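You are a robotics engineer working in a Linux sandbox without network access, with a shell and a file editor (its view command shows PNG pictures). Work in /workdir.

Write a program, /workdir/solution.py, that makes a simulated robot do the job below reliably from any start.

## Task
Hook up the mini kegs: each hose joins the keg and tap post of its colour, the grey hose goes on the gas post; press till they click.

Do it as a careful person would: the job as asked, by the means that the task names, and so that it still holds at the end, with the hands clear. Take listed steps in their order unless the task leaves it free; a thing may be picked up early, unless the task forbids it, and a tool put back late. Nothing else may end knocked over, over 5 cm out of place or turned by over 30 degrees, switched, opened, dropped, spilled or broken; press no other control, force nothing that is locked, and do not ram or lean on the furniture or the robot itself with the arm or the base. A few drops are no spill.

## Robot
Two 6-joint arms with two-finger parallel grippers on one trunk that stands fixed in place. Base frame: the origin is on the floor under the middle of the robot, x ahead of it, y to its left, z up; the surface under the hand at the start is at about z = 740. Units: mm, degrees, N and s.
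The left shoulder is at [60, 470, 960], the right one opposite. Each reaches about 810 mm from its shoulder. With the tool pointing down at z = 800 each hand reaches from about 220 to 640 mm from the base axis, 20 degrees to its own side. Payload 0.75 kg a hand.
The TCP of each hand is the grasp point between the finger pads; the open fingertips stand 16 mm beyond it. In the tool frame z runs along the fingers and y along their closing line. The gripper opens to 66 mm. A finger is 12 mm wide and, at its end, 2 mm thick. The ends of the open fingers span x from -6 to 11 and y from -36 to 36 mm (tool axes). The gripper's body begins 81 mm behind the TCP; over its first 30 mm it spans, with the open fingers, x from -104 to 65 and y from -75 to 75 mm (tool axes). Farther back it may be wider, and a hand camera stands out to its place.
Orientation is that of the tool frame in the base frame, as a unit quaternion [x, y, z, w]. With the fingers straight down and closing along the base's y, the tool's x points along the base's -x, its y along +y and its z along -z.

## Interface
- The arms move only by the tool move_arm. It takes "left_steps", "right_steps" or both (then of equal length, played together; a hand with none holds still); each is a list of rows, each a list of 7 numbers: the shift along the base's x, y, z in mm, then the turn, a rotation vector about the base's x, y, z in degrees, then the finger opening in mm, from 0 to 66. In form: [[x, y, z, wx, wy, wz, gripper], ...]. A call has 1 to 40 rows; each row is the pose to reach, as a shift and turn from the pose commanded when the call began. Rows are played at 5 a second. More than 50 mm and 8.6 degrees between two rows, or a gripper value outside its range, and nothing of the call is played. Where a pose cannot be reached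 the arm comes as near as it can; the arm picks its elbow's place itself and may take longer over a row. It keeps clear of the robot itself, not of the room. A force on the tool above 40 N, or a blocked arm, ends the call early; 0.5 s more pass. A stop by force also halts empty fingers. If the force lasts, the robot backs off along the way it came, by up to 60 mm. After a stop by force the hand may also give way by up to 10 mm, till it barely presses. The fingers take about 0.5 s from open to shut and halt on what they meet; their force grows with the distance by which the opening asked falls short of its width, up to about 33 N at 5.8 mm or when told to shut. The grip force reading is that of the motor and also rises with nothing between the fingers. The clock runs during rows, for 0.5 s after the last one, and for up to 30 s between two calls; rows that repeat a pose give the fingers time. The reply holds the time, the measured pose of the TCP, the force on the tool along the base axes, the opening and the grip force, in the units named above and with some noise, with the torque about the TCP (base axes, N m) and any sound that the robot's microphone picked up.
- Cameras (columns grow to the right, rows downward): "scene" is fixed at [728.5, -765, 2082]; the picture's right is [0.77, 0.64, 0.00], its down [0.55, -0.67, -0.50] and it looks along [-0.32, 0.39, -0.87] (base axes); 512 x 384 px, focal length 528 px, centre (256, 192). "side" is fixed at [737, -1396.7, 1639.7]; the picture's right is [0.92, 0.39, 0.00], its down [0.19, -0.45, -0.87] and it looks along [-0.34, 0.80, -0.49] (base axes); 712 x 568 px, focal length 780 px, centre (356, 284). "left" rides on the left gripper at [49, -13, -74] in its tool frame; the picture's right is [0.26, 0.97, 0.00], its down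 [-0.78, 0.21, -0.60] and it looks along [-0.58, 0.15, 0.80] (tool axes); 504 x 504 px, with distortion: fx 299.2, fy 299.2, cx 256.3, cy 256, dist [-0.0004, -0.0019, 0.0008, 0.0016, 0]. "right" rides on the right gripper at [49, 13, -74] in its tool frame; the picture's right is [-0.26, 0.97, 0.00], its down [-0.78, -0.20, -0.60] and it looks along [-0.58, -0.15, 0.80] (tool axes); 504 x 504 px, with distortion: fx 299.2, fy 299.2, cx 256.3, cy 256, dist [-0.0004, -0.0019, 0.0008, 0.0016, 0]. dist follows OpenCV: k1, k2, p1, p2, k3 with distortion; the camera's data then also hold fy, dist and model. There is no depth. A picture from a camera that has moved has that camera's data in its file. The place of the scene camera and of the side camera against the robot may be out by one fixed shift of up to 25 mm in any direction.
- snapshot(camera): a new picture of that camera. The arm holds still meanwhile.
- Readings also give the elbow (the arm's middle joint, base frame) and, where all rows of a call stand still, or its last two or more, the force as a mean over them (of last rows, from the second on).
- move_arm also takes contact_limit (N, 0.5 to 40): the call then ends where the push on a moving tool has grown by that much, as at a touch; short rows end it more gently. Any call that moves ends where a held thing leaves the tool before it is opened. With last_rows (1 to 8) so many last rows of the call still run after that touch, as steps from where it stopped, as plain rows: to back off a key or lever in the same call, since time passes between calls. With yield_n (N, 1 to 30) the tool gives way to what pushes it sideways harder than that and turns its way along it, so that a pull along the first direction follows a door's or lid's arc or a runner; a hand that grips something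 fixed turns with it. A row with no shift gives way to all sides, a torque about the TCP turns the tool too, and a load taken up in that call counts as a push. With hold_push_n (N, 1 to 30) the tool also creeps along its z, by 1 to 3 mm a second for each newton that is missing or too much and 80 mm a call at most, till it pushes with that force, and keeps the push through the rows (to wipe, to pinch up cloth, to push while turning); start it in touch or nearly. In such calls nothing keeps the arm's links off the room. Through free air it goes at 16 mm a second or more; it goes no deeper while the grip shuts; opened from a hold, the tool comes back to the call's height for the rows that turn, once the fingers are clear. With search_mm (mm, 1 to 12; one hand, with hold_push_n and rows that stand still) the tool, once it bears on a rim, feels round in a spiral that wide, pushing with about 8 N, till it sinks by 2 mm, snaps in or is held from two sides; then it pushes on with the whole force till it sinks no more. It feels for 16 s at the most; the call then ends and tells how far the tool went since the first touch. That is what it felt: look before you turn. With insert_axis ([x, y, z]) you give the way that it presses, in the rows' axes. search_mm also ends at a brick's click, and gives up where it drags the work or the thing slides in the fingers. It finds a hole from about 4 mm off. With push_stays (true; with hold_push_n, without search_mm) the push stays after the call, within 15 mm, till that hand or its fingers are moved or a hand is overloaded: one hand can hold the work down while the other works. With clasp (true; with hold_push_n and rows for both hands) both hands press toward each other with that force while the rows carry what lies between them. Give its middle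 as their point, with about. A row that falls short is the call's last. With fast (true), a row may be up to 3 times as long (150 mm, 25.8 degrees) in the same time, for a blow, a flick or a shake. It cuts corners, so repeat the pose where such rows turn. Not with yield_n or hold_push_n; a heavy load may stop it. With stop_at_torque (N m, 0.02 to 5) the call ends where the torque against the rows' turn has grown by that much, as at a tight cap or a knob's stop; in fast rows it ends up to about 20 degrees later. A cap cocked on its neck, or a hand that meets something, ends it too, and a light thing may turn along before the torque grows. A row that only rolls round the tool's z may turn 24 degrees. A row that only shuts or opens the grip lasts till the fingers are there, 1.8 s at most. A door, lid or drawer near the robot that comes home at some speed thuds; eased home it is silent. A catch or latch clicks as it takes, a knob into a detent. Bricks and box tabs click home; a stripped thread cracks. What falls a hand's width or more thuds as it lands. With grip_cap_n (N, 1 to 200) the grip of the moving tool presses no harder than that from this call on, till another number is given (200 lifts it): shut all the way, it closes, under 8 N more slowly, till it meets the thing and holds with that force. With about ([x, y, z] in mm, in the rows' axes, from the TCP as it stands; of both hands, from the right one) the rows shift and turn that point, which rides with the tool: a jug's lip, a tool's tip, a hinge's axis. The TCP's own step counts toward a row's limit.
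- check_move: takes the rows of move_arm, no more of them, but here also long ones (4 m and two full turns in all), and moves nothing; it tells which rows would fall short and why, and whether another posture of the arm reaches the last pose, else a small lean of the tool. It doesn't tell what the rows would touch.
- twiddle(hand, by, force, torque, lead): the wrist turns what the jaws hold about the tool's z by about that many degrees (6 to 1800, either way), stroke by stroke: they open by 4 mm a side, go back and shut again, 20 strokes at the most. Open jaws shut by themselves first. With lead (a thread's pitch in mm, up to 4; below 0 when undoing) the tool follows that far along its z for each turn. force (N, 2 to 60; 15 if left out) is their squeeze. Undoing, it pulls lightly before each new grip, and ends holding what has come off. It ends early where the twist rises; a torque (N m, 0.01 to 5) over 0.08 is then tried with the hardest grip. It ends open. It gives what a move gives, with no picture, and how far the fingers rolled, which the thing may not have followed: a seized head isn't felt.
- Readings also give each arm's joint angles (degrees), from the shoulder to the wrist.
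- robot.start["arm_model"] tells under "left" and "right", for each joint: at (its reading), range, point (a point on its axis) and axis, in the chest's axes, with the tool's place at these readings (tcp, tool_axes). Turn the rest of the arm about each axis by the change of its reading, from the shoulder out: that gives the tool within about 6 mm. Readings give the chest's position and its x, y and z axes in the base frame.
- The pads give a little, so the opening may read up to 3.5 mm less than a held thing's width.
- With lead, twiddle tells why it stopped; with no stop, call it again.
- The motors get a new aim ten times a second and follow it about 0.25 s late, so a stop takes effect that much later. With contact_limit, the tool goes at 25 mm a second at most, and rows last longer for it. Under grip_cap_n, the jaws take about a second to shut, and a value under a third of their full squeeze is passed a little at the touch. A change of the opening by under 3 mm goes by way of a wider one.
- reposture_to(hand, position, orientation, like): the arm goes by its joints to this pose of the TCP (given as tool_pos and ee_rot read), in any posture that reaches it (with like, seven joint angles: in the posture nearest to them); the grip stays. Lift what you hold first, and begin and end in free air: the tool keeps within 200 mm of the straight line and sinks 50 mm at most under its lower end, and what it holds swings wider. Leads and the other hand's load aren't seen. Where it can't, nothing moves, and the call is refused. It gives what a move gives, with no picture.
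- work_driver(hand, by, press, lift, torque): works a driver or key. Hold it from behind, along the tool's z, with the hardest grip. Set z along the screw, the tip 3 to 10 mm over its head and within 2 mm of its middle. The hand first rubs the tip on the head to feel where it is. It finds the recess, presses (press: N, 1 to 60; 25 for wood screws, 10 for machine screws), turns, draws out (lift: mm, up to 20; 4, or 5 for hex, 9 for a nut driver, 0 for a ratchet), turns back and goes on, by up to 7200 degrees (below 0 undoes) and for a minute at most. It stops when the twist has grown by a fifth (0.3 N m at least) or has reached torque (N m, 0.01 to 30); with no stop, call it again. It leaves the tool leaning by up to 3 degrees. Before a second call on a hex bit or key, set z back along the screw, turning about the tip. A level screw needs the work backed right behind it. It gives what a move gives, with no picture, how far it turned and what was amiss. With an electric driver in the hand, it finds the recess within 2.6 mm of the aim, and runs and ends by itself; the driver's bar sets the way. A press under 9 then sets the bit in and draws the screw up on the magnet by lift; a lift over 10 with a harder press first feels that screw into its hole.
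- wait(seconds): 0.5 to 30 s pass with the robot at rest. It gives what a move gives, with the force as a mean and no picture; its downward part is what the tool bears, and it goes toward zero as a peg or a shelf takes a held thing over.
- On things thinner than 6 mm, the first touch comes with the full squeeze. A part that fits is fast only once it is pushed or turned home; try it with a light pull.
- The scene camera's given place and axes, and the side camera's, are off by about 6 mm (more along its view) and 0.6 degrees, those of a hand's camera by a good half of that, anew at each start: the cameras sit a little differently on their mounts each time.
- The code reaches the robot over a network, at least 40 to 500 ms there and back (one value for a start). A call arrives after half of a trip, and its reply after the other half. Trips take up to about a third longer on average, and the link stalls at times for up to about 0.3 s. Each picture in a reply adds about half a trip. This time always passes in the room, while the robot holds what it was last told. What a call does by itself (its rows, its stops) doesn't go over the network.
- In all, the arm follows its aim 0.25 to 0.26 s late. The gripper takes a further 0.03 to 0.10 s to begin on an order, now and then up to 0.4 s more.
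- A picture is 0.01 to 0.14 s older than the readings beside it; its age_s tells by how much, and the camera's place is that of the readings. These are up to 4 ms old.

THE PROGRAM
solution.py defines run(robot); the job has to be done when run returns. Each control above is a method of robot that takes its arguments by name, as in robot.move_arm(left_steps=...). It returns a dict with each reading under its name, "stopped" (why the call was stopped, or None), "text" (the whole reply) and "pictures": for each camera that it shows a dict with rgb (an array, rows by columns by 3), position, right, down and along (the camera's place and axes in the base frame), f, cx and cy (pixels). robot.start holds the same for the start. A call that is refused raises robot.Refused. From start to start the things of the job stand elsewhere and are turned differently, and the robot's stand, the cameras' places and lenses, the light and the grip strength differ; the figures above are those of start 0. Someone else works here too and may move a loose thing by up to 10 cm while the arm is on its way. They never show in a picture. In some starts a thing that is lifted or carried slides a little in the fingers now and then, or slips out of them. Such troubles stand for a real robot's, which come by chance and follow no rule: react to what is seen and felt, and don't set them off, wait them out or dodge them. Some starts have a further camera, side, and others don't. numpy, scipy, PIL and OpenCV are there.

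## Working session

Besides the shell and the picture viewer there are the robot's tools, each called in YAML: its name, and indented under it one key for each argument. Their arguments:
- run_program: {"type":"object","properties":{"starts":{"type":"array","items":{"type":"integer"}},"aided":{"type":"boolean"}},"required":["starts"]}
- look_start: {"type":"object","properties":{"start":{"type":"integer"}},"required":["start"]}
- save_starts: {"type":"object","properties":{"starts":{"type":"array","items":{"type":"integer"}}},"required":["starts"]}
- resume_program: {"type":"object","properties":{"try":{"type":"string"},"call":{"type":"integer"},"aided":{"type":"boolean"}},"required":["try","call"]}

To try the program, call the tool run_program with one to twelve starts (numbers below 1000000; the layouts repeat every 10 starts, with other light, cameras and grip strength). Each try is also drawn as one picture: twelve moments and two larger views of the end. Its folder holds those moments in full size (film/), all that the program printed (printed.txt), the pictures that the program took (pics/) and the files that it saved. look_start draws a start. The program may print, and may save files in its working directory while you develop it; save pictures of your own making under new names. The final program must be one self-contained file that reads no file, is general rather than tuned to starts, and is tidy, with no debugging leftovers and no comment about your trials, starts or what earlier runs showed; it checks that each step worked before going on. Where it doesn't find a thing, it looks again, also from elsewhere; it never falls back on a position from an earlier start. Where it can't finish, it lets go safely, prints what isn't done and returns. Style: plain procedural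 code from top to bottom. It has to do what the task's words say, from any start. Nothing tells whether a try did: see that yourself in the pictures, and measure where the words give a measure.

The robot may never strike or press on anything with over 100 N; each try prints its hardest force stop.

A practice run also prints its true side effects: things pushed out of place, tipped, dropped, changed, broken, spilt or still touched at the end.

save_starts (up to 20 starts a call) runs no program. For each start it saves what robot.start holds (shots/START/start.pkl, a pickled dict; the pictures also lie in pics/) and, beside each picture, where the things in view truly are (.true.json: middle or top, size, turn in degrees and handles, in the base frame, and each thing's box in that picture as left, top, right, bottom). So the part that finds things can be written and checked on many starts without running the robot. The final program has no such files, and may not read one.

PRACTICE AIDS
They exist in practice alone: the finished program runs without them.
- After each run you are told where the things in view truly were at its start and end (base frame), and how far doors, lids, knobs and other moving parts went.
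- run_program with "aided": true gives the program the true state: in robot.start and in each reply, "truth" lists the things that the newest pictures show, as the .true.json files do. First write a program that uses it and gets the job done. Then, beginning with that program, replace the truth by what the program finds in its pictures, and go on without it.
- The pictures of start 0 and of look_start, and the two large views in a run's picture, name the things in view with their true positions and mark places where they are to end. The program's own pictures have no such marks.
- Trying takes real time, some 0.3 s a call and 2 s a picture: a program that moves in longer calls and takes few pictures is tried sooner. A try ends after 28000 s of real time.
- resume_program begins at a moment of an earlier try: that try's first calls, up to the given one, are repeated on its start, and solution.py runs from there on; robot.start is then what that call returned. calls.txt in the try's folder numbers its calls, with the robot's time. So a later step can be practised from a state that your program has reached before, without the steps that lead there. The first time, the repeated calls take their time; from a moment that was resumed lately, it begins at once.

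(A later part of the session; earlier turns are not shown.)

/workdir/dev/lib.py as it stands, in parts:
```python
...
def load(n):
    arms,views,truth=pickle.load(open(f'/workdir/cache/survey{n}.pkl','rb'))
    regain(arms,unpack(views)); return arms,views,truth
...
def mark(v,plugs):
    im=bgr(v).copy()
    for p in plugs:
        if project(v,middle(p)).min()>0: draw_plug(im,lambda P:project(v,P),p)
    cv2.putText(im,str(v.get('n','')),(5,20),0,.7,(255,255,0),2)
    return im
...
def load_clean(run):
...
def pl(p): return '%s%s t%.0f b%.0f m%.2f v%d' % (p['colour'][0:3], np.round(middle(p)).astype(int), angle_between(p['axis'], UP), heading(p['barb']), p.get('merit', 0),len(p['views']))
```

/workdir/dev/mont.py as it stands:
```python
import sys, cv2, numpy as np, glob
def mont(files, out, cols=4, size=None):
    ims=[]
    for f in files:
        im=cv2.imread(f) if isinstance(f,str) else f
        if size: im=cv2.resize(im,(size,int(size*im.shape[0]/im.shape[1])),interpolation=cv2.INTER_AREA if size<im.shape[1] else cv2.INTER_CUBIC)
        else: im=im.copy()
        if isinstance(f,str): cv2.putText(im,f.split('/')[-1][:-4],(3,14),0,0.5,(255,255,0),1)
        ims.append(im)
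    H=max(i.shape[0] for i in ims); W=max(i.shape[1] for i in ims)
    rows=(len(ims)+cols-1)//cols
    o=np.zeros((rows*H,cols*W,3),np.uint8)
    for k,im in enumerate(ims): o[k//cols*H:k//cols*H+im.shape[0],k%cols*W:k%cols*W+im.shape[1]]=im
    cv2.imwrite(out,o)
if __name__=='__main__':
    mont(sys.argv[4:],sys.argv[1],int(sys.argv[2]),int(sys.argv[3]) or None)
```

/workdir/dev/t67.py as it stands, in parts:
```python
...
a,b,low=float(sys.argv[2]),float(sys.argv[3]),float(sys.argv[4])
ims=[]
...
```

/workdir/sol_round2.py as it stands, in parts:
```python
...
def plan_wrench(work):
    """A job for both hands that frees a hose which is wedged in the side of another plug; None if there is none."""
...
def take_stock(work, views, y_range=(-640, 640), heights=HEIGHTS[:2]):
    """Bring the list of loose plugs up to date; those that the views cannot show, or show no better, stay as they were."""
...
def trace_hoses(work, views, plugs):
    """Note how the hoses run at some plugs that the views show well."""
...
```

run_program:
  starts: [500,511,522,533,544,555,566,577,588,599]

```text
start 500: the program ran to its end; ended at 2398 s after 1393 calls; force stops 3, the hardest at 47 N; side effects: none; picture: runs/062_start500/film.png
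truly, at the start (base frame, mm): yellow hose middle [305.0, -104.0, 753.0]; yellow hose plug middle [301.0, 207.0, 763.0], turned -25.0 degrees; yellow hose plug middle [304.0, -352.0, 763.0], turned 31.0 degrees; red hose middle [299.0, 1.0, 757.0]; red hose plug middle [313.0, 250.0, 762.0], turned -124.0 degrees; red hose plug middle [320.0, -308.0, 763.0], turned 160.0 degrees; blue hose middle [407.0, -65.0, 752.0]; blue hose plug middle [379.0, 185.0, 762.0], turned 120.0 degrees; blue hose plug middle [377.0, -372.0, 764.0], turned 159.0 degrees; grey gas hose middle [432.0, -476.0, 806.0]; grey hose plug middle [347.0, -365.0, 766.0], turned 57.0 degrees
truly, at the end (base frame, mm): yellow hose middle [447.0, -37.0, 887.0]; yellow hose plug middle [485.0, 95.0, 941.0], turned -176.0 degrees; yellow hose plug middle [481.0, -306.0, 846.0], turned -133.0 degrees; red hose middle [385.0, -136.0, 843.0]; red hose plug middle [481.0, -39.0, 941.0], turned -104.0 degrees; red hose plug middle [418.0, -231.0, 834.0], turned 97.0 degrees; blue hose middle [411.0, -42.0, 845.0]; blue hose plug middle [484.0, 215.0, 941.0], turned -19.0 degrees; blue hose plug middle [480.0, -242.0, 845.0], turned -65.0 degrees; grey gas hose middle [453.0, -476.0, 827.0]; grey hose plug middle [484.0, -385.0, 845.0], turned -10.0 degrees
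red tap: not hooked up

start 511: the program ran to its end; ended at 682 s after 368 calls; force stops 0; side effects: none; picture: runs/062_start511/film.png
truly, at the start (base frame, mm): yellow hose middle [257.0, -33.0, 752.0]; yellow hose plug middle [304.0, 233.0, 762.0], turned -93.0 degrees; yellow hose plug middle [305.0, -327.0, 762.0], turned -129.0 degrees; red hose middle [385.0, 161.0, 750.0]; red hose plug middle [430.0, 357.0, 762.0], turned 163.0 degrees; red hose plug middle [362.0, -146.0, 762.0], turned -177.0 degrees; blue hose middle [394.0, 91.0, 755.0]; blue hose plug middle [354.0, 342.0, 762.0], turned 149.0 degrees; blue hose plug middle [445.0, -201.0, 762.0], turned -114.0 degrees; grey gas hose middle [477.0, -468.0, 800.0]; grey hose plug middle [332.0, -435.0, 762.0], turned 59.0 degrees
truly, at the end (base frame, mm): yellow hose middle [442.0, -51.0, 838.0]; yellow hose plug middle [530.0, 141.0, 941.0], turned -108.0 degrees; yellow hose plug middle [530.0, -261.0, 845.0], turned -78.0 degrees; red hose middle [434.0, -1.0, 820.0]; red hose plug middle [530.0, 12.0, 941.0], turned -104.0 degrees; red hose plug middle [530.0, -120.0, 845.0], turned -98.0 degrees; blue hose middle [464.0, 51.0, 849.0]; blue hose plug middle [534.0, 265.0, 941.0], turned -12.0 degrees; blue hose plug middle [530.0, -192.0, 845.0], turned -73.0 degrees; grey gas hose middle [487.0, -422.0, 829.0]; grey hose plug middle [531.0, -333.0, 845.0], turned -59.0 degrees
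All plugs have clicked home.

start 522: the program ran to its end; ended at 792 s after 459 calls; force stops 0; side effects: none; picture: runs/062_start522/film.png
truly, at the start (base frame, mm): yellow hose middle [310.0, -6.0, 756.0]; yellow hose plug middle [304.0, 281.0, 762.0], turned -74.0 degrees; yellow hose plug middle [314.0, -280.0, 762.0], turned 85.0 degrees; red hose middle [325.0, 227.0, 749.0]; red hose plug middle [321.0, 504.0, 762.0], turned 5.0 degrees; red hose plug middle [362.0, 161.0, 762.0], turned 19.0 degrees; blue hose middle [382.0, 20.0, 752.0]; blue hose plug middle [420.0, 282.0, 762.0], turned -83.0 degrees; blue hose plug middle [465.0, -248.0, 762.0], turned -111.0 degrees; grey gas hose middle [507.0, -373.0, 800.0]; grey hose plug middle [409.0, -282.0, 762.0], turned 84.0 degrees
truly, at the end (base frame, mm): yellow hose middle [429.0, -7.0, 861.0]; yellow hose plug middle [530.0, 193.0, 941.0], turned -123.0 degrees; yellow hose plug middle [533.0, -206.0, 844.0], turned -156.0 degrees; red hose middle [453.0, 43.0, 840.0]; red hose plug middle [530.0, 62.0, 941.0], turned -113.0 degrees; red hose plug middle [530.0, -73.0, 845.0], turned -63.0 degrees; blue hose middle [460.0, 87.0, 873.0]; blue hose plug middle [530.0, 321.0, 941.0], turned -104.0 degrees; blue hose plug middle [530.0, -142.0, 845.0], turned -72.0 degrees; grey gas hose middle [487.0, -381.0, 834.0]; grey hose plug middle [532.0, -284.0, 845.0], turned -29.0 degrees
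All plugs have clicked home.

start 533: the program ran to its end; ended at 800 s after 445 calls; force stops 0; side effects: none; picture: runs/062_start533/film.png
truly, at the start (base frame, mm): yellow hose middle [311.0, -130.0, 754.0]; yellow hose plug middle [306.0, 178.0, 763.0], turned -32.0 degrees; yellow hose plug middle [312.0, -382.0, 762.0], turned 38.0 degrees; red hose middle [356.0, 92.0, 754.0]; red hose plug middle [305.0, 346.0, 762.0], turned -95.0 degrees; red hose plug middle [462.0, -202.0, 763.0], turned -153.0 degrees; blue hose middle [422.0, 4.0, 757.0]; blue hose plug middle [358.0, 289.0, 763.0], turned 79.0 degrees; blue hose plug middle [450.0, -257.0, 762.0], turned 5.0 degrees; grey gas hose middle [463.0, -397.0, 816.0]; grey hose plug middle [452.0, -301.0, 762.0], turned -123.0 degrees
truly, at the end (base frame, mm): yellow hose middle [437.0, -107.0, 854.0]; yellow hose plug middle [530.0, 91.0, 941.0], turned -108.0 degrees; yellow hose plug middle [534.0, -306.0, 846.0], turned -169.0 degrees; red hose middle [503.0, -21.0, 874.0]; red hose plug middle [534.0, -45.0, 942.0], turned -5.0 degrees; red hose plug middle [536.0, -166.0, 846.0], turned 153.0 degrees; blue hose middle [470.0, -31.0, 856.0]; blue hose plug middle [535.0, 215.0, 941.0], turned 5.0 degrees; blue hose plug middle [539.0, -237.0, 845.0], turned 121.0 degrees; grey gas hose middle [486.0, -448.0, 830.0]; grey hose plug middle [530.0, -379.0, 844.0], turned -103.0 degrees
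All plugs have clicked home.

start 544: the program ran to its end; ended at 842 s after 387 calls; force stops 0; side effects: none; picture: runs/062_start544/film.png
truly, at the start (base frame, mm): yellow hose middle [371.0, -222.0, 752.0]; yellow hose plug middle [455.0, -46.0, 762.0], turned 162.0 degrees; yellow hose plug middle [275.0, -471.0, 762.0], turned 81.0 degrees; red hose middle [350.0, -154.0, 751.0]; red hose plug middle [367.0, 143.0, 762.0], turned 7.0 degrees; red hose plug middle [362.0, -413.0, 762.0], turned -113.0 degrees; blue hose middle [390.0, -193.0, 749.0]; blue hose plug middle [422.0, 78.0, 762.0], turned -40.0 degrees; blue hose plug middle [422.0, -475.0, 763.0], turned -151.0 degrees; grey gas hose middle [477.0, -480.0, 819.0]; grey hose plug middle [457.0, -389.0, 762.0], turned -150.0 degrees
truly, at the end (base frame, mm): yellow hose middle [463.0, -195.0, 834.0]; yellow hose plug middle [531.0, -8.0, 941.0], turned -118.0 degrees; yellow hose plug middle [531.0, -408.0, 845.0], turned -123.0 degrees; red hose middle [460.0, -130.0, 865.0]; red hose plug middle [532.0, -144.0, 941.0], turned -43.0 degrees; red hose plug middle [534.0, -266.0, 846.0], turned -167.0 degrees; blue hose middle [465.0, -109.0, 845.0]; blue hose plug middle [530.0, 119.0, 941.0], turned -85.0 degrees; blue hose plug middle [530.0, -340.0, 845.0], turned -91.0 degrees; grey gas hose middle [505.0, -532.0, 824.0]; grey hose plug middle [531.0, -478.0, 845.0], turned -120.0 degrees
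All plugs have clicked home.

start 555: the program ran to its end; ended at 757 s after 337 calls; force stops 0; side effects: none; picture: runs/062_start555/film.png
truly, at the start (base frame, mm): yellow hose middle [280.0, -115.0, 749.0]; yellow hose plug middle [311.0, 178.0, 762.0], turned 25.0 degrees; yellow hose plug middle [304.0, -378.0, 762.0], turned -109.0 degrees; red hose middle [395.0, -34.0, 751.0]; red hose plug middle [371.0, 247.0, 762.0], turned 90.0 degrees; red hose plug middle [408.0, -287.0, 762.0], turned -42.0 degrees; blue hose middle [455.0, 59.0, 753.0]; blue hose plug middle [358.0, 290.0, 762.0], turned 101.0 degrees; blue hose plug middle [450.0, -248.0, 762.0], turned 178.0 degrees; grey gas hose middle [519.0, -472.0, 801.0]; grey hose plug middle [425.0, -394.0, 762.0], turned 100.0 degrees
truly, at the end (base frame, mm): yellow hose middle [431.0, -106.0, 847.0]; yellow hose plug middle [530.0, 90.0, 941.0], turned -90.0 degrees; yellow hose plug middle [530.0, -311.0, 845.0], turned -74.0 degrees; red hose middle [441.0, -87.0, 829.0]; red hose plug middle [536.0, -44.0, 941.0], turned 20.0 degrees; red hose plug middle [531.0, -174.0, 845.0], turned -44.0 degrees; blue hose middle [445.0, -12.0, 849.0]; blue hose plug middle [530.0, 218.0, 941.0], turned -72.0 degrees; blue hose plug middle [530.0, -240.0, 846.0], turned -89.0 degrees; grey gas hose middle [485.0, -478.0, 835.0]; grey hose plug middle [533.0, -384.0, 845.0], turned -28.0 degrees
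All plugs have clicked home.

start 566: the program ran to its end; ended at 818 s after 391 calls; force stops 0; side effects: none; picture: runs/062_start566/film.png
truly, at the start (base frame, mm): yellow hose middle [293.0, 33.0, 754.0]; yellow hose plug middle [305.0, 286.0, 762.0], turned -137.0 degrees; yellow hose plug middle [354.0, -250.0, 762.0], turned -97.0 degrees; red hose middle [398.0, 120.0, 750.0]; red hose plug middle [413.0, 376.0, 762.0], turned 120.0 degrees; red hose plug middle [418.0, -134.0, 762.0], turned -40.0 degrees; blue hose middle [415.0, 36.0, 761.0]; blue hose plug middle [425.0, 285.0, 762.0], turned -149.0 degrees; blue hose plug middle [426.0, -273.0, 763.0], turned 165.0 degrees; grey gas hose middle [407.0, -320.0, 846.0]; grey hose plug middle [297.0, -253.0, 763.0], turned -96.0 degrees
truly, at the end (base frame, mm): yellow hose middle [440.0, -13.0, 866.0]; yellow hose plug middle [532.0, 194.0, 942.0], turned -140.0 degrees; yellow hose plug middle [531.0, -213.0, 844.0], turned -51.0 degrees; red hose middle [482.0, 49.0, 879.0]; red hose plug middle [535.0, 55.0, 941.0], turned -1.0 degrees; red hose plug middle [537.0, -66.0, 845.0], turned 143.0 degrees; blue hose middle [510.0, 95.0, 888.0]; blue hose plug middle [532.0, 323.0, 941.0], turned -135.0 degrees; blue hose plug middle [533.0, -136.0, 845.0], turned -168.0 degrees; grey gas hose middle [568.0, -299.0, 876.0]; grey hose plug middle [538.0, -284.0, 845.0], turned 51.0 degrees
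All plugs have clicked home.

start 577: the program ran to its end; ended at 734 s after 387 calls; force stops 0; side effects: none; picture: runs/062_start577/film.png
truly, at the start (base frame, mm): yellow hose middle [333.0, -23.0, 749.0]; yellow hose plug middle [323.0, 275.0, 762.0], turned -8.0 degrees; yellow hose plug middle [453.0, -290.0, 762.0], turned -138.0 degrees; red hose middle [336.0, -67.0, 754.0]; red hose plug middle [366.0, 243.0, 763.0], turned -18.0 degrees; red hose plug middle [363.0, -317.0, 762.0], turned -58.0 degrees; blue hose middle [475.0, 190.0, 754.0]; blue hose plug middle [419.0, 465.0, 762.0], turned 74.0 degrees; blue hose plug middle [432.0, -76.0, 762.0], turned 83.0 degrees; grey gas hose middle [417.0, -448.0, 821.0]; grey hose plug middle [343.0, -393.0, 762.0], turned -111.0 degrees
truly, at the end (base frame, mm): yellow hose middle [422.0, -100.0, 857.0]; yellow hose plug middle [530.0, 91.0, 941.0], turned -102.0 degrees; yellow hose plug middle [530.0, -311.0, 845.0], turned -87.0 degrees; red hose middle [422.0, -97.0, 847.0]; red hose plug middle [531.0, -38.0, 941.0], turned -120.0 degrees; red hose plug middle [536.0, -174.0, 846.0], turned 9.0 degrees; blue hose middle [439.0, -2.0, 852.0]; blue hose plug middle [530.0, 219.0, 941.0], turned -72.0 degrees; blue hose plug middle [532.0, -237.0, 845.0], turned -135.0 degrees; grey gas hose middle [509.0, -443.0, 825.0]; grey hose plug middle [531.0, -377.0, 845.0], turned -127.0 degrees
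All plugs have clicked home.

start 588: the program ran to its end; ended at 688 s after 377 calls; force stops 0; side effects: none; picture: runs/062_start588/film.png
truly, at the start (base frame, mm): yellow hose middle [382.0, -1.0, 759.0]; yellow hose plug middle [312.0, 153.0, 762.0], turned 171.0 degrees; yellow hose plug middle [310.0, -285.0, 762.0], turned 136.0 degrees; red hose middle [360.0, -74.0, 753.0]; red hose plug middle [367.0, 241.0, 763.0], turned 4.0 degrees; red hose plug middle [365.0, -317.0, 762.0], turned -13.0 degrees; blue hose middle [400.0, -197.0, 751.0]; blue hose plug middle [441.0, 44.0, 763.0], turned -12.0 degrees; blue hose plug middle [451.0, -256.0, 763.0], turned 90.0 degrees; grey gas hose middle [526.0, -500.0, 801.0]; grey hose plug middle [462.0, -392.0, 762.0], turned 43.0 degrees
truly, at the end (base frame, mm): yellow hose middle [446.0, -89.0, 857.0]; yellow hose plug middle [535.0, 85.0, 941.0], turned 4.0 degrees; yellow hose plug middle [532.0, -306.0, 845.0], turned -149.0 degrees; red hose middle [448.0, -27.0, 842.0]; red hose plug middle [531.0, -36.0, 941.0], turned -138.0 degrees; red hose plug middle [533.0, -175.0, 845.0], turned -25.0 degrees; blue hose middle [459.0, -21.0, 847.0]; blue hose plug middle [530.0, 219.0, 941.0], turned -72.0 degrees; blue hose plug middle [530.0, -241.0, 845.0], turned -75.0 degrees; grey gas hose middle [479.0, -468.0, 831.0]; grey hose plug middle [530.0, -383.0, 845.0], turned -60.0 degrees
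All plugs have clicked home.

start 599: the program ran to its end; ended at 1211 s after 692 calls; force stops 0; side effects: none; picture: runs/062_start599/film.png
truly, at the start (base frame, mm): yellow hose middle [275.0, 25.0, 749.0]; yellow hose plug middle [351.0, 308.0, 762.0], turned -33.0 degrees; yellow hose plug middle [349.0, -247.0, 762.0], turned -126.0 degrees; red hose middle [298.0, 136.0, 753.0]; red hose plug middle [277.0, 430.0, 762.0], turned 59.0 degrees; red hose plug middle [322.0, -131.0, 762.0], turned -78.0 degrees; blue hose middle [420.0, 116.0, 751.0]; blue hose plug middle [427.0, 287.0, 762.0], turned 153.0 degrees; blue hose plug middle [447.0, -148.0, 762.0], turned -154.0 degrees; grey gas hose middle [453.0, -341.0, 809.0]; grey hose plug middle [453.0, -266.0, 762.0], turned -112.0 degrees
truly, at the end (base frame, mm): yellow hose middle [445.0, 21.0, 858.0]; yellow hose plug middle [530.0, 190.0, 941.0], turned -90.0 degrees; yellow hose plug middle [530.0, -210.0, 845.0], turned -91.0 degrees; red hose middle [438.0, 47.0, 848.0]; red hose plug middle [530.0, 60.0, 941.0], turned -90.0 degrees; red hose plug middle [532.0, -74.0, 845.0], turned -32.0 degrees; blue hose middle [469.0, 72.0, 845.0]; blue hose plug middle [533.0, 316.0, 941.0], turned -28.0 degrees; blue hose plug middle [529.0, -140.0, 845.0], turned -94.0 degrees; grey gas hose middle [483.0, -346.0, 831.0]; grey hose plug middle [530.0, -279.0, 845.0], turned -105.0 degrees
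All plugs have clicked home.
```

View /workdir/runs/062_start500/film.png

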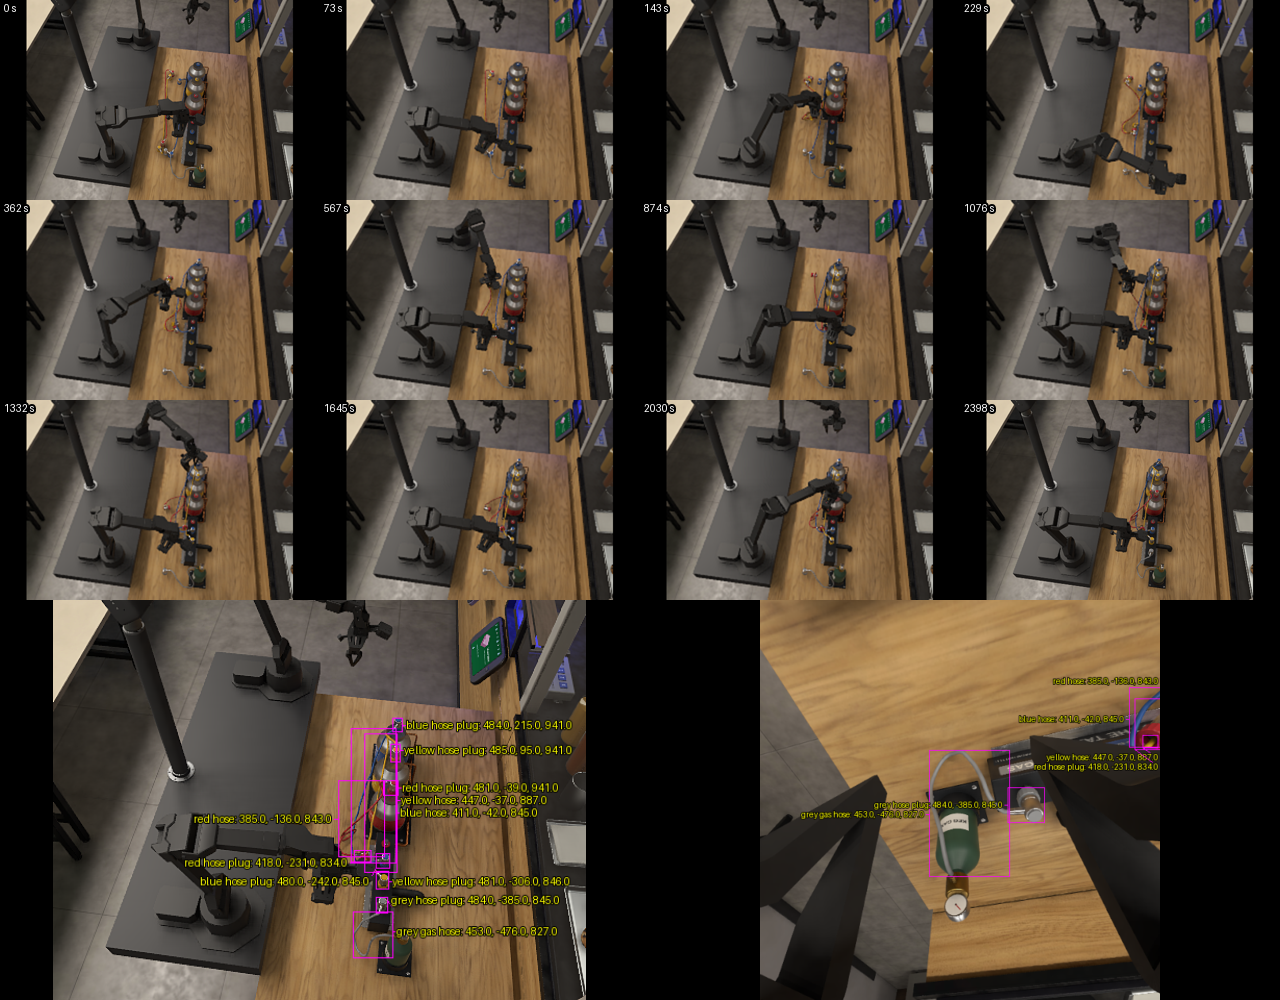

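save_starts:
  starts: [500,511,522,533,544,555,566,577,588,599]

```text
shots/500: start.pkl, pics/000_scene.true.json, pics/000_right.true.json, pics/000_left.true.json, pics/000_side.true.json
shots/511: start.pkl, pics/000_scene.true.json, pics/000_right.true.json, pics/000_left.true.json, pics/000_side.true.json
shots/522: start.pkl, pics/000_scene.true.json, pics/000_right.true.json, pics/000_left.true.json, pics/000_side.true.json
shots/533: start.pkl, pics/000_scene.true.json, pics/000_right.true.json, pics/000_left.true.json, pics/000_side.true.json
shots/544: start.pkl, pics/000_scene.true.json, pics/000_right.true.json, pics/000_left.true.json, pics/000_side.true.json
shots/555: start.pkl, pics/000_scene.true.json, pics/000_right.true.json, pics/000_left.true.json, pics/000_side.true.json
shots/566: start.pkl, pics/000_scene.true.json, pics/000_right.true.json, pics/000_left.true.json, pics/000_side.true.json
shots/577: start.pkl, pics/000_scene.true.json, pics/000_right.true.json, pics/000_left.true.json, pics/000_side.true.json
shots/588: start.pkl, pics/000_scene.true.json, pics/000_right.true.json, pics/000_left.true.json, pics/000_side.true.json
shots/599: start.pkl, pics/000_scene.true.json, pics/000_right.true.json, pics/000_left.true.json, pics/000_side.true.json
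```

```bash
cd /workdir; sed -n 200,215p runs/062_start500/calls.txt | cut -c1-200; cat dev/t66.py dev/t67.py; grep -vE "snapshot|move_arm *$" runs/062_start500/calls.txt | cut -c1-160 | head -20
```

```text
200 382.4 s move_arm
201 382.5 s snapshot
202 382.7 s snapshot
203 386.2 s move_arm
204 386.3 s snapshot
205 386.4 s snapshot
206 389.7 s move_arm
207 389.8 s snapshot
208 390.0 s snapshot
209 394.6 s move_arm
210 394.8 s snapshot
211 394.9 s snapshot
212 398.8 s move_arm
213 398.9 s snapshot
214 399.1 s snapshot
215 402.6 s move_arm
import sys,glob,json,cv2,numpy as np
run=sys.argv[1]; p=np.array(eval(sys.argv[2]),float); half=float(sys.argv[3]); sel=eval(sys.argv[4])
ims=[]
for f in sorted(glob.glob('/workdir/runs/%s/pics/*.json'%run),key=lambda f:int(f.split('/')[-1].split('_')[0])):
    j=json.load(open(f)); 
    if 'scene' in f or 'side' in f: continue
    R=np.array([j['right'],j['down'],j['along']]); l=R@(p-j['position'])
    if l[2]<40 or np.linalg.norm(l)>380: continue
    px=l[:2]/l[2]*j['f']+[j['cx'],j['cy']]
    if px.min()<20 or px[0]>484 or px[1]>380: continue
    k=150/(j['f']/l[2]*half); im=cv2.warpAffine(cv2.imread(f[:-4]+'png'),np.array([[k,0,150-px[0]*k],[0,k,150-px[1]*k]]),(300,300),flags=cv2.INTER_CUBIC)
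    cv2.putText(im,f.split('/')[-1][:-5],(4,16),0,.5,(255,255,255),1); ims.append(im)
print(len(ims)); ims=ims[sel]
while len(ims)%4: ims.append(ims[0]*0)
cv2.imwrite('/workdir/v/a.png',np.vstack([np.hstack(ims[i:i+4]) for i in range(0,len(ims),4)]))
import sys,glob,json,cv2,numpy as np
run=sys.argv[1]
snaps=[(int(l.split()[0]),float(l.split()[1])) for l in open('/workdir/runs/%s/calls.txt'%run) if 'snapshot' in l]
F=[f for f in sorted(glob.glob('/workdir/runs/%s/pics/*.json'%run),key=lambda f:int(f.split('/')[-1].split('_')[0])) if not f.split('/')[-1].startswith('000')]
print(len(snaps),len(F))
a,b,low=float(sys.argv[2]),float(sys.argv[3]),float(sys.argv[4])
ims=[]
for (c,t),f in zip(snaps,F):
    j=json.load(open(f))
    if a<=t<=b and j['position'][2]<low:
        im=cv2.resize(cv2.imread(f[:-4]+'png')[:400],(252,200),interpolation=cv2.INTER_AREA)
        cv2.putText(im,'%ds c%d %s'%(t,c,f.split('_')[-1][0]),(3,14),0,.5,(255,255,255),1); cv2.putText(im,'%d %d %d'%tuple(j['position']),(3,195),0,.45,(0,255,255),1); ims.append(im)
print(len(ims)); ims=ims[:36]
while len(ims)%6: ims.append(ims[0]*0)
cv2.imwrite('/workdir/v/a.png',np.vstack([np.hstack(ims[i:i+6]) for i in range(0,len(ims),6)]))
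```

```bash
cd /workdir && python dev/t66.py 062_start500 418,-231,834 70 "slice(-8,None)" && cp v/a.png v/b.png; python dev/t67.py 062_start500 80 1300 1000
```

```text
187
509 509
37
```

View /workdir/v/b.png

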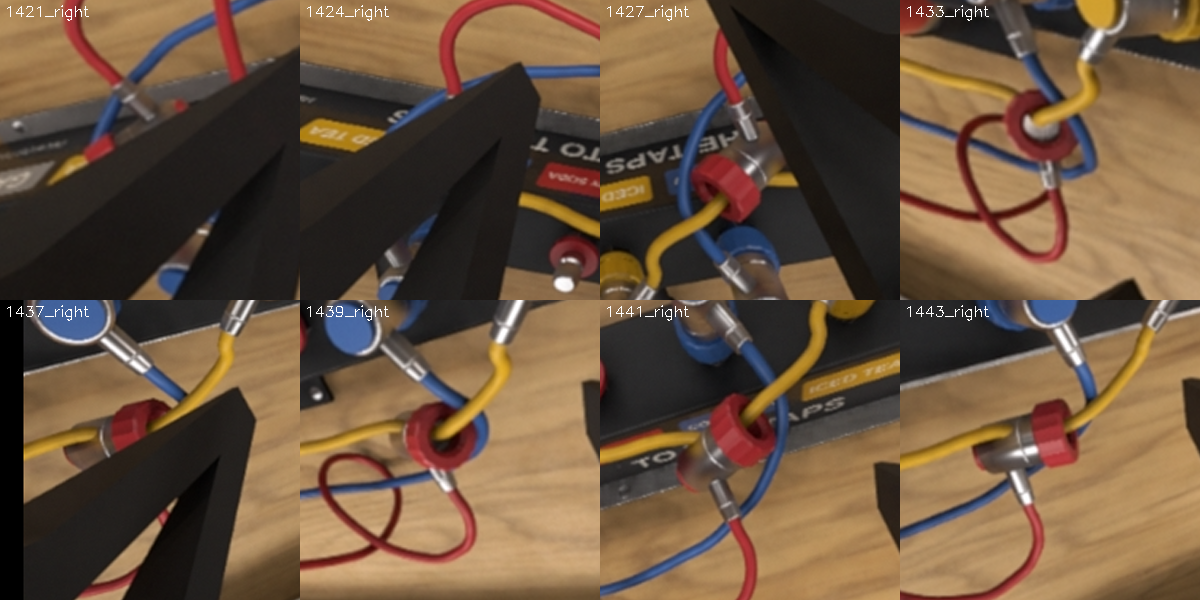

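View /workdir/v/a.png

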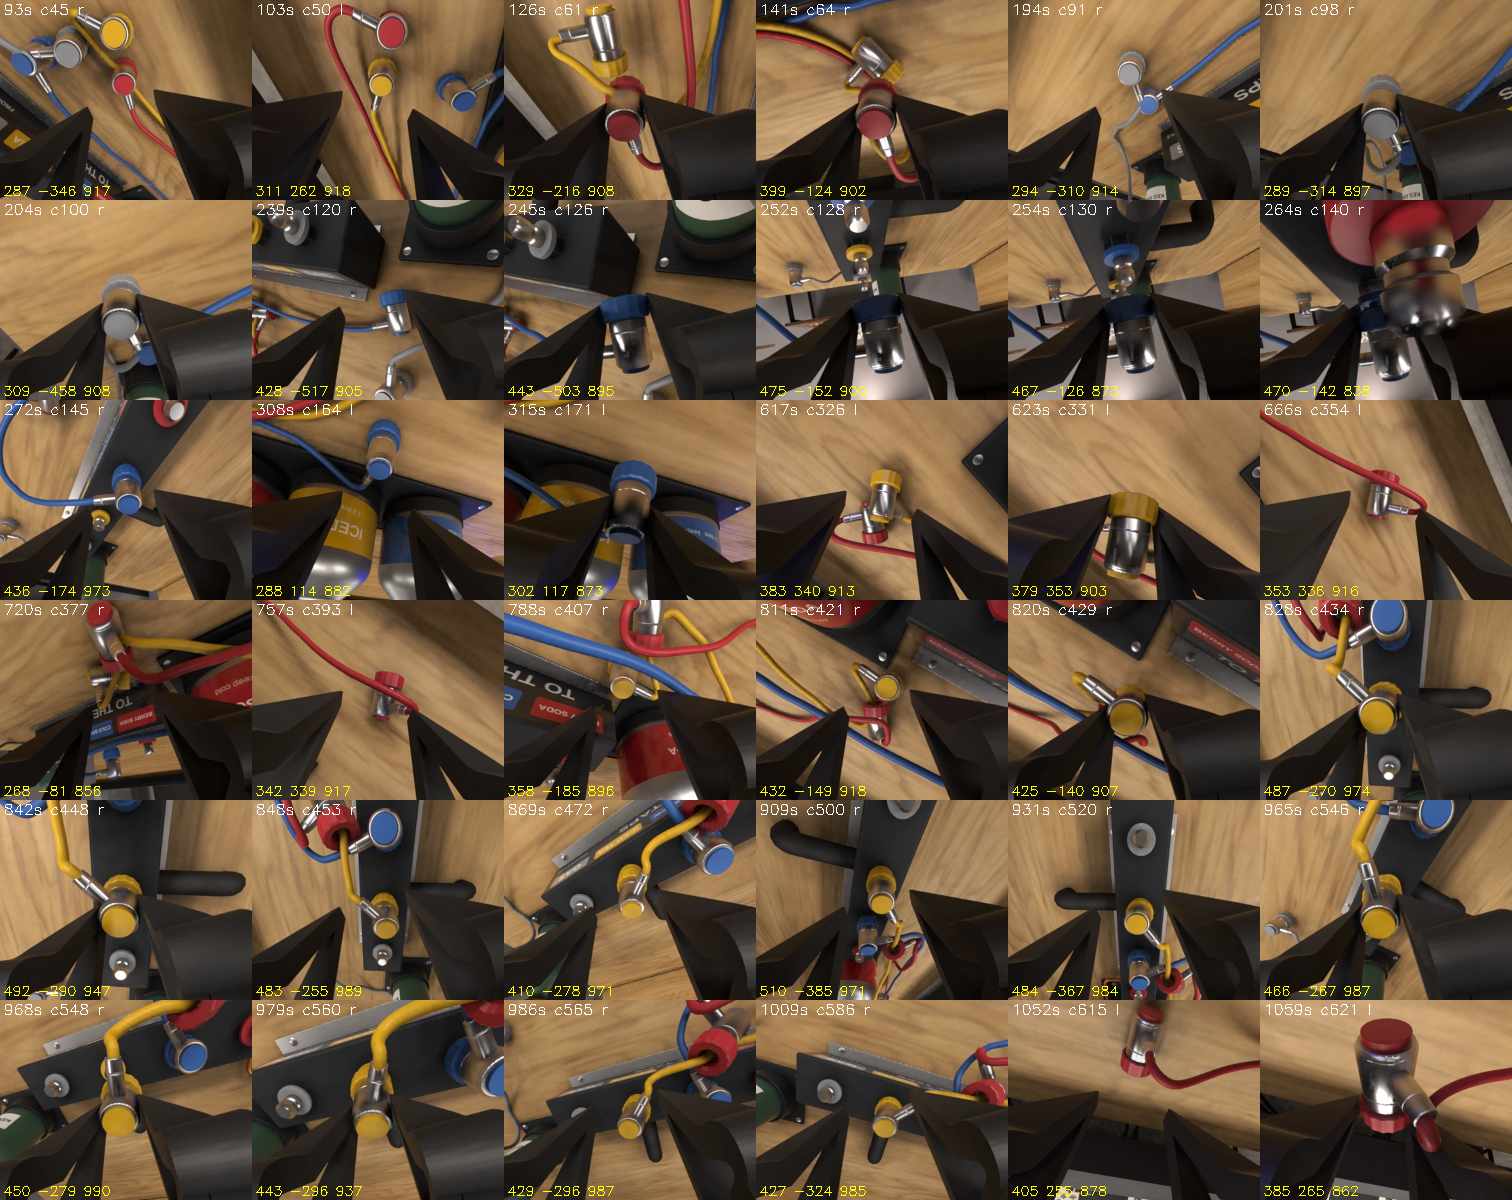

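```bash
cd /workdir && sed -n 44,72p runs/062_start500/calls.txt | awk '{printf "%s:%s%s ",$1,$2,substr($4,1,1)}'; echo; cat > dev/t80.py <<'EOF'
exec(open('/workdir/dev/lib.py').read())
work,get,C=load_clean('062_start500'); work['wedged']=None
print([c for c in C if c<330])
take_stock(work,[get(c) for c in C[:20]]); ims=[]
high=[c for c in C[20:] if c<330 and get(c)['camera'][0][2]>1020 and c-1 not in C and c+1 not in C]
groups=[]
for c in high:
    if groups and c-groups[-1][-1]<=3 and len(groups[-1])<3: groups[-1].append(c)
    else: groups.append([c])
for g in groups:
    if len(g)<2: continue
    views=[get(c) for c in g]; y=np.mean([v['camera'][0][1] for v in views])
    if g[0]>60: work['wedged']=(('tap','yellow'),('tap','red'))
    for p in work['plugs']: p['fresh']=False
    take_stock(work,views,(y-170,y+170)); P=[p for p in work['plugs'] if set(map(id,p['views']))&set(map(id,views))]; trace_hoses(work,views,P)
    print(g,int(views[0]['clock']),[pl(p) for p in P],len(work['plugs']))
    ims.append(cv2.resize(mark(views[1],P),(378,378),interpolation=cv2.INTER_AREA))
    if all('hose' in p for p in work['plugs']):
        j=plan_wrench(work); print('   ',j and (j['cost'],j['grasp'],j['anchor']['grasp']))
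while len(ims)%4: ims.append(ims[0]*0)
cv2.imwrite('/workdir/v/a.png',np.vstack([np.hstack(ims[i:i+4]) for i in range(0,len(ims),4)]))
EOF
timeout 200 python dev/t80.py
```

```text
44:93.7m 45:93.8s 46:95.3m 47:96.7m 48:98.1m 49:103.8m 50:103.9s 51:105.5m 52:106.9m 53:108.5m 54:110.3m 55:112.5m 56:117.2m 57:118.2m 58:119.7m 59:125.0m 60:126.4m 61:126.5s 62:135.6m 63:141.0m 64:141.1s 65:142.8m 66:144.0m 67:145.2m 68:146.6m 69:148.2m 70:149.9m 71:150.0s 72:152.1m 
True
[2, 3, 5, 6, 8, 9, 11, 12, 14, 15, 17, 18, 20, 21, 23, 24, 26, 27, 29, 30, 32, 34, 36, 39, 41, 43, 45, 50, 61, 64, 71, 73, 75, 78, 80, 82, 85, 87, 89, 91, 98, 100, 108, 110, 112, 114, 116, 118, 120, 126, 128, 130, 140, 145, 158, 160, 162, 164, 171, 173, 187, 189, 191, 194, 196, 198, 201, 202, 204, 205, 207, 208, 210, 211, 213, 214, 216, 217, 219, 220, 222, 223, 225, 226, 228, 229, 232, 234, 236, 248, 249, 251, 252, 254, 255, 257, 258, 260, 261, 263, 264, 266, 267, 269, 270, 272, 273, 275, 276, 279, 281, 283, 286, 288, 290, 320, 322, 324, 326]
[32, 34, 36] 58 ['red[317 247 762] t0 b147 m0.57 v3', 'yel[303 211 764] t2 b-116 m0.55 v3', 'blu[375 181 762] t1 b28 m0.52 v3'] 7
[39, 41, 43] 75 ['red[ 314 -315  762] t2 b69 m0.53 v3', 'yel[ 297 -351  763] t2 b-59 m0.41 v3', 'blu[ 370 -379  763] t8 b70 m0.40 v3', 'gre[ 338 -366  765] t12 b-39 m0.27 v3'] 7
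    (np.float64(0.4557104179418311), (26, 0, 0, 0), (26, 0, 0, 0))
[71, 73, 75] 150 ['red[ 392 -177  761] t99 b-139 m0.58 v3', 'yel[ 382 -139  755] t94 b43 m0.43 v3', 'gre[ 333 -370  764] t14 b-35 m0.24 v3'] 7
    None
[78, 80, 82] 166 ['red[306 203 768] t35 b-166 m0.58 v3', 'yel[290 169 759] t85 b-43 m0.39 v3', 'blu[375 181 763] t1 b26 m0.55 v3'] 7
    None
[85, 87, 89] 183 ['red[ 391 -175  760] t101 b-139 m0.53 v2', 'blu[ 374 -383  766] t26 b80 m0.47 v3', 'gre[ 333 -368  765] t10 b-32 m0.41 v3'] 7
    None
[108, 110, 112] 216 ['blu[ 428 -467  753] t95 b114 m0.38 v3', 'gre[ 350 -485  763] t5 b3 m0.46 v3'] 7
    None
[114, 116, 118] 225 ['blu[ 428 -467  753] t95 b115 m0.48 v3', 'gre[ 350 -485  763] t4 b2 m0.37 v3'] 7
    None
[158, 160, 162] 291 ['red[306 205 767] t34 b-120 m0.45 v2', 'yel[289 171 758] t87 b-43 m0.52 v3', 'blu[379 124 763] t1 b-14 m0.49 v3'] 7
    None
[187, 189, 191] 340 ['red[305 205 767] t34 b-167 m0.49 v3', 'yel[288 171 758] t86 b-43 m0.50 v3'] 6
    None
[194, 196, 198] 359 ['red[ 386 -205  757] t103 b-138 m0.39 v3'] 5
    None
[232, 234, 236] 429 ['red[ 386 -205  757] t103 b-138 m0.37 v3'] 5
    None
[279, 281, 283] 513 ['red[ 387 -232  755] t94 b-156 m0.48 v3', 'yel[ 381 -179  755] t93 b-14 m0.30 v3'] 6
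    None
[286, 288, 290] 537 ['red[306 205 768] t33 b-168 m0.52 v3', 'yel[288 172 759] t87 b-42 m0.49 v3'] 6
    None
[320, 322, 324] 597 ['red[317 316 755] t96 b93 m0.32 v3', 'yel[350 325 765] t56 b-84 m0.56 v3'] 6
    None
```

View /workdir/v/a.png

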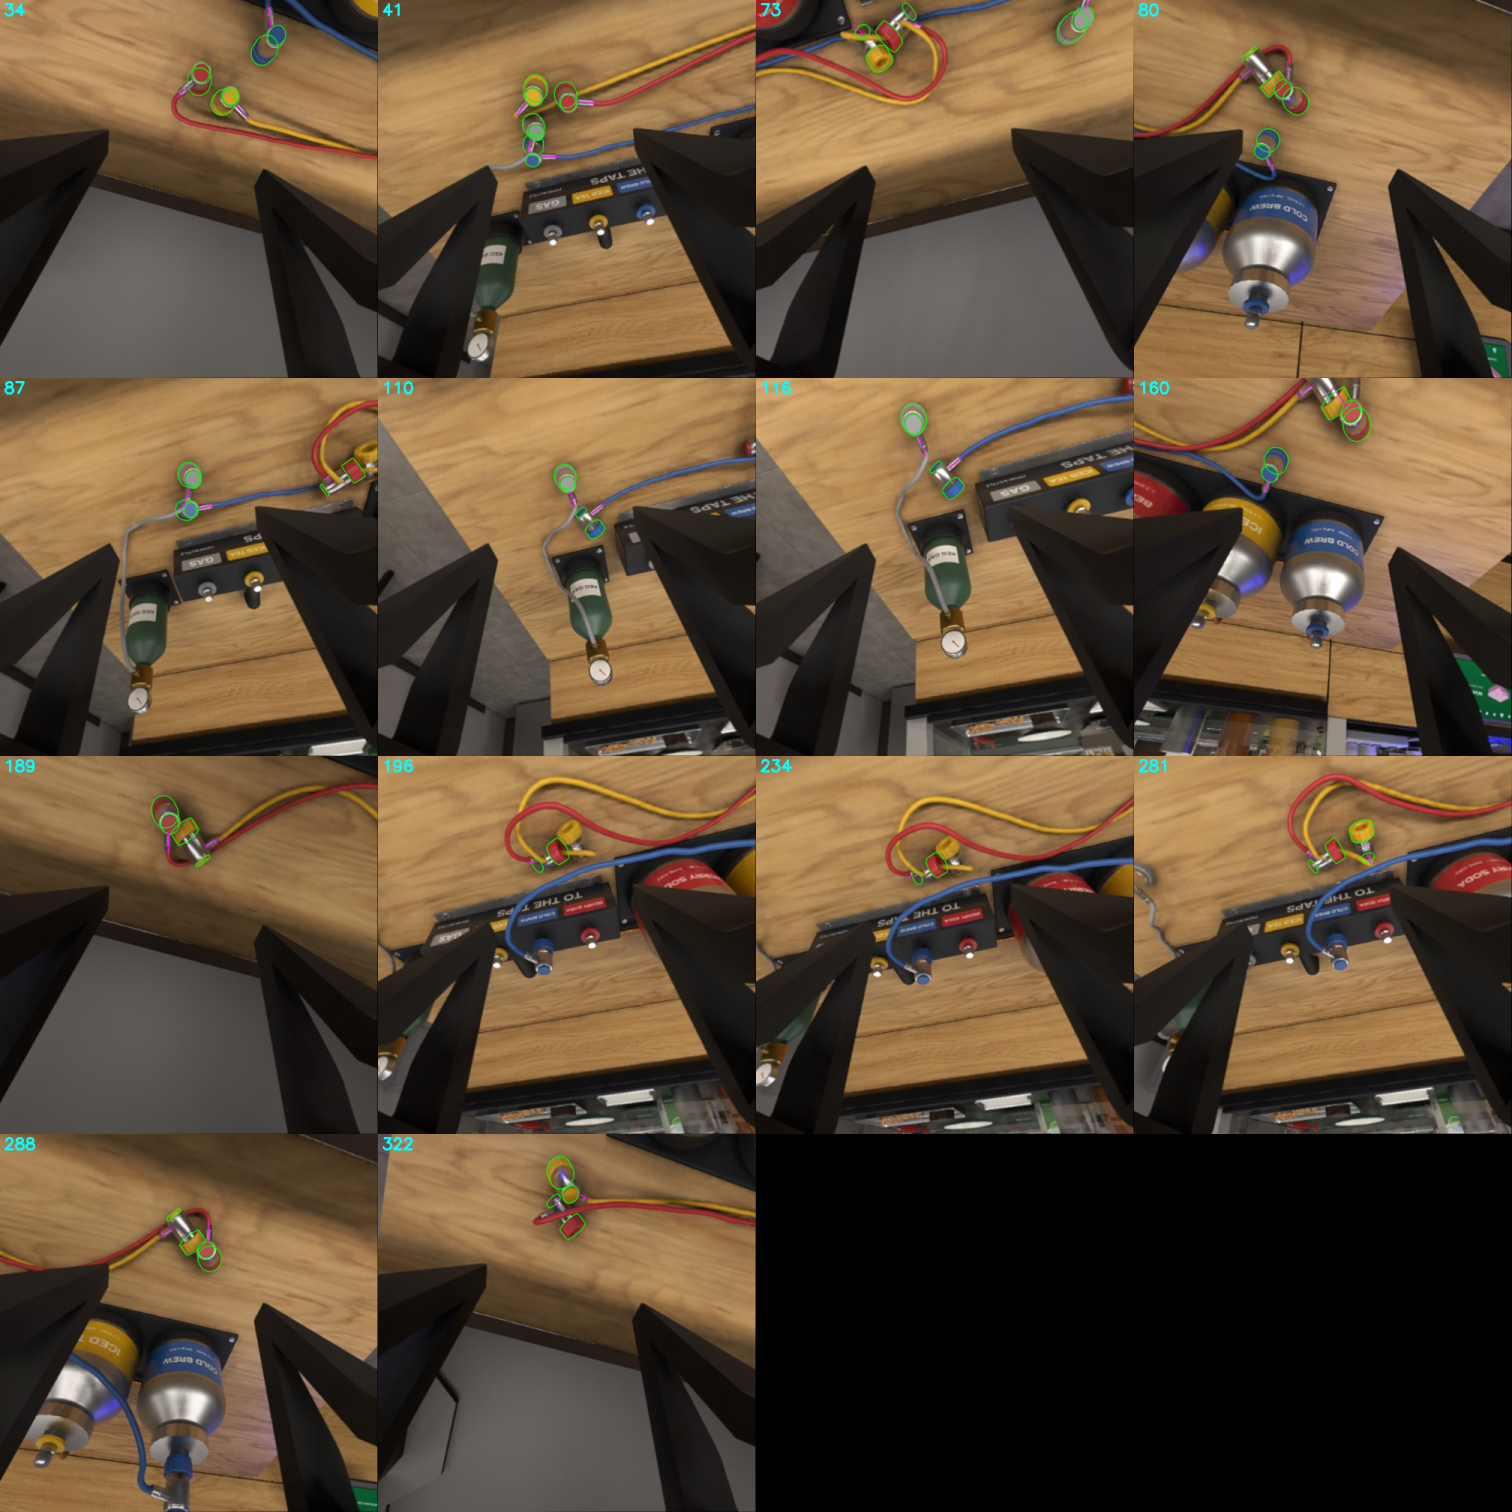

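```bash
cd /workdir && python dev/t67.py 062_start599 60 1300 935 && cp v/a.png v/b.png; cat > dev/t81.py <<'EOF'
import sys,glob,json,cv2,numpy as np
rows=[]
for s in (511,522,533,544,555,566,577,588):
    run='062_start%d'%s
    snaps=[(int(l.split()[0]),float(l.split()[1])) for l in open('/workdir/runs/%s/calls.txt'%run) if 'snapshot' in l]
    F=[f for f in sorted(glob.glob('/workdir/runs/%s/pics/*.json'%run),key=lambda f:int(f.split('/')[-1].split('_')[0])) if not f.split('/')[-1].startswith('000')]
    Z=[json.load(open(f))['position'][2] for f in F]; ims=[]
    for i,((c,t),f) in enumerate(zip(snaps,F)):
        if i>20 and Z[i]<950 and Z[i-1]>1020:
            im=cv2.resize(cv2.imread(f[:-4]+'png')[50:330,112:392],(125,125),interpolation=cv2.INTER_AREA)
            cv2.putText(im,'%d %ds %s'%(s,t,'' if Z[i+1]<960 else 'NO LIFT'),(2,12),0,.38,(0,255,255),1); ims.append(im)
    print(s,len(ims)); rows.append(np.hstack((ims+[ims[0]*0]*12)[:12]))
cv2.imwrite('/workdir/v/a.png',np.vstack(rows))
EOF
python dev/t81.py; cmp solution.py sol_round2.py && echo "solution.py is the tested file"; grep -n "print(" solution.py; grep -nE "^\s*#" solution.py | grep -v -- "-----" | cut -c1-140
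```

```text
208 208
34
511 7
522 10
533 12
544 9
555 8
566 9
577 9
588 8
solution.py is the tested file
2096:        print('Nothing is hooked up: the posts were not found.')
2106:    print('; '.join(faults) or 'All plugs have clicked home.')
68:# How far each joint's command runs ahead before friction lets the joint follow.
236:# Survey poses of the left hand (x, y, z, azimuth, lean); the right hand's are their mirror image.
439:# Parts as (foot, top, radius) along the axis: a plug from its mouth, a post from the top of its ring.
623:        # The chrome body stands out against every colour but grey.
730:        # The flanges of the fixed things are grey too.
898:# A solid is a box with a rounded rim: its middle, its axes, its half sizes and the radius added around its z.
967:# The hand behind its fingers: rail, camera, bracket and motor.
1011:# Ways to hold a plug: how far above its mouth, the lean of the fingers against its axis, and what that costs.
1374:            # The gas is connected last, but its plug may have to be set aside early.
1541:# Heights over the table at which a plug's colour shows when it lies or stands on the table or the manifold, or hangs.
1664:# The force of each push on a plug's cap, and how far it is swayed from its usual side.
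1916:        # A plug that stays on its post against a pull is fast.
2083:            # No hand gets at the plugs that are left: treat them as strays, which are drawn out by their hoses.
```

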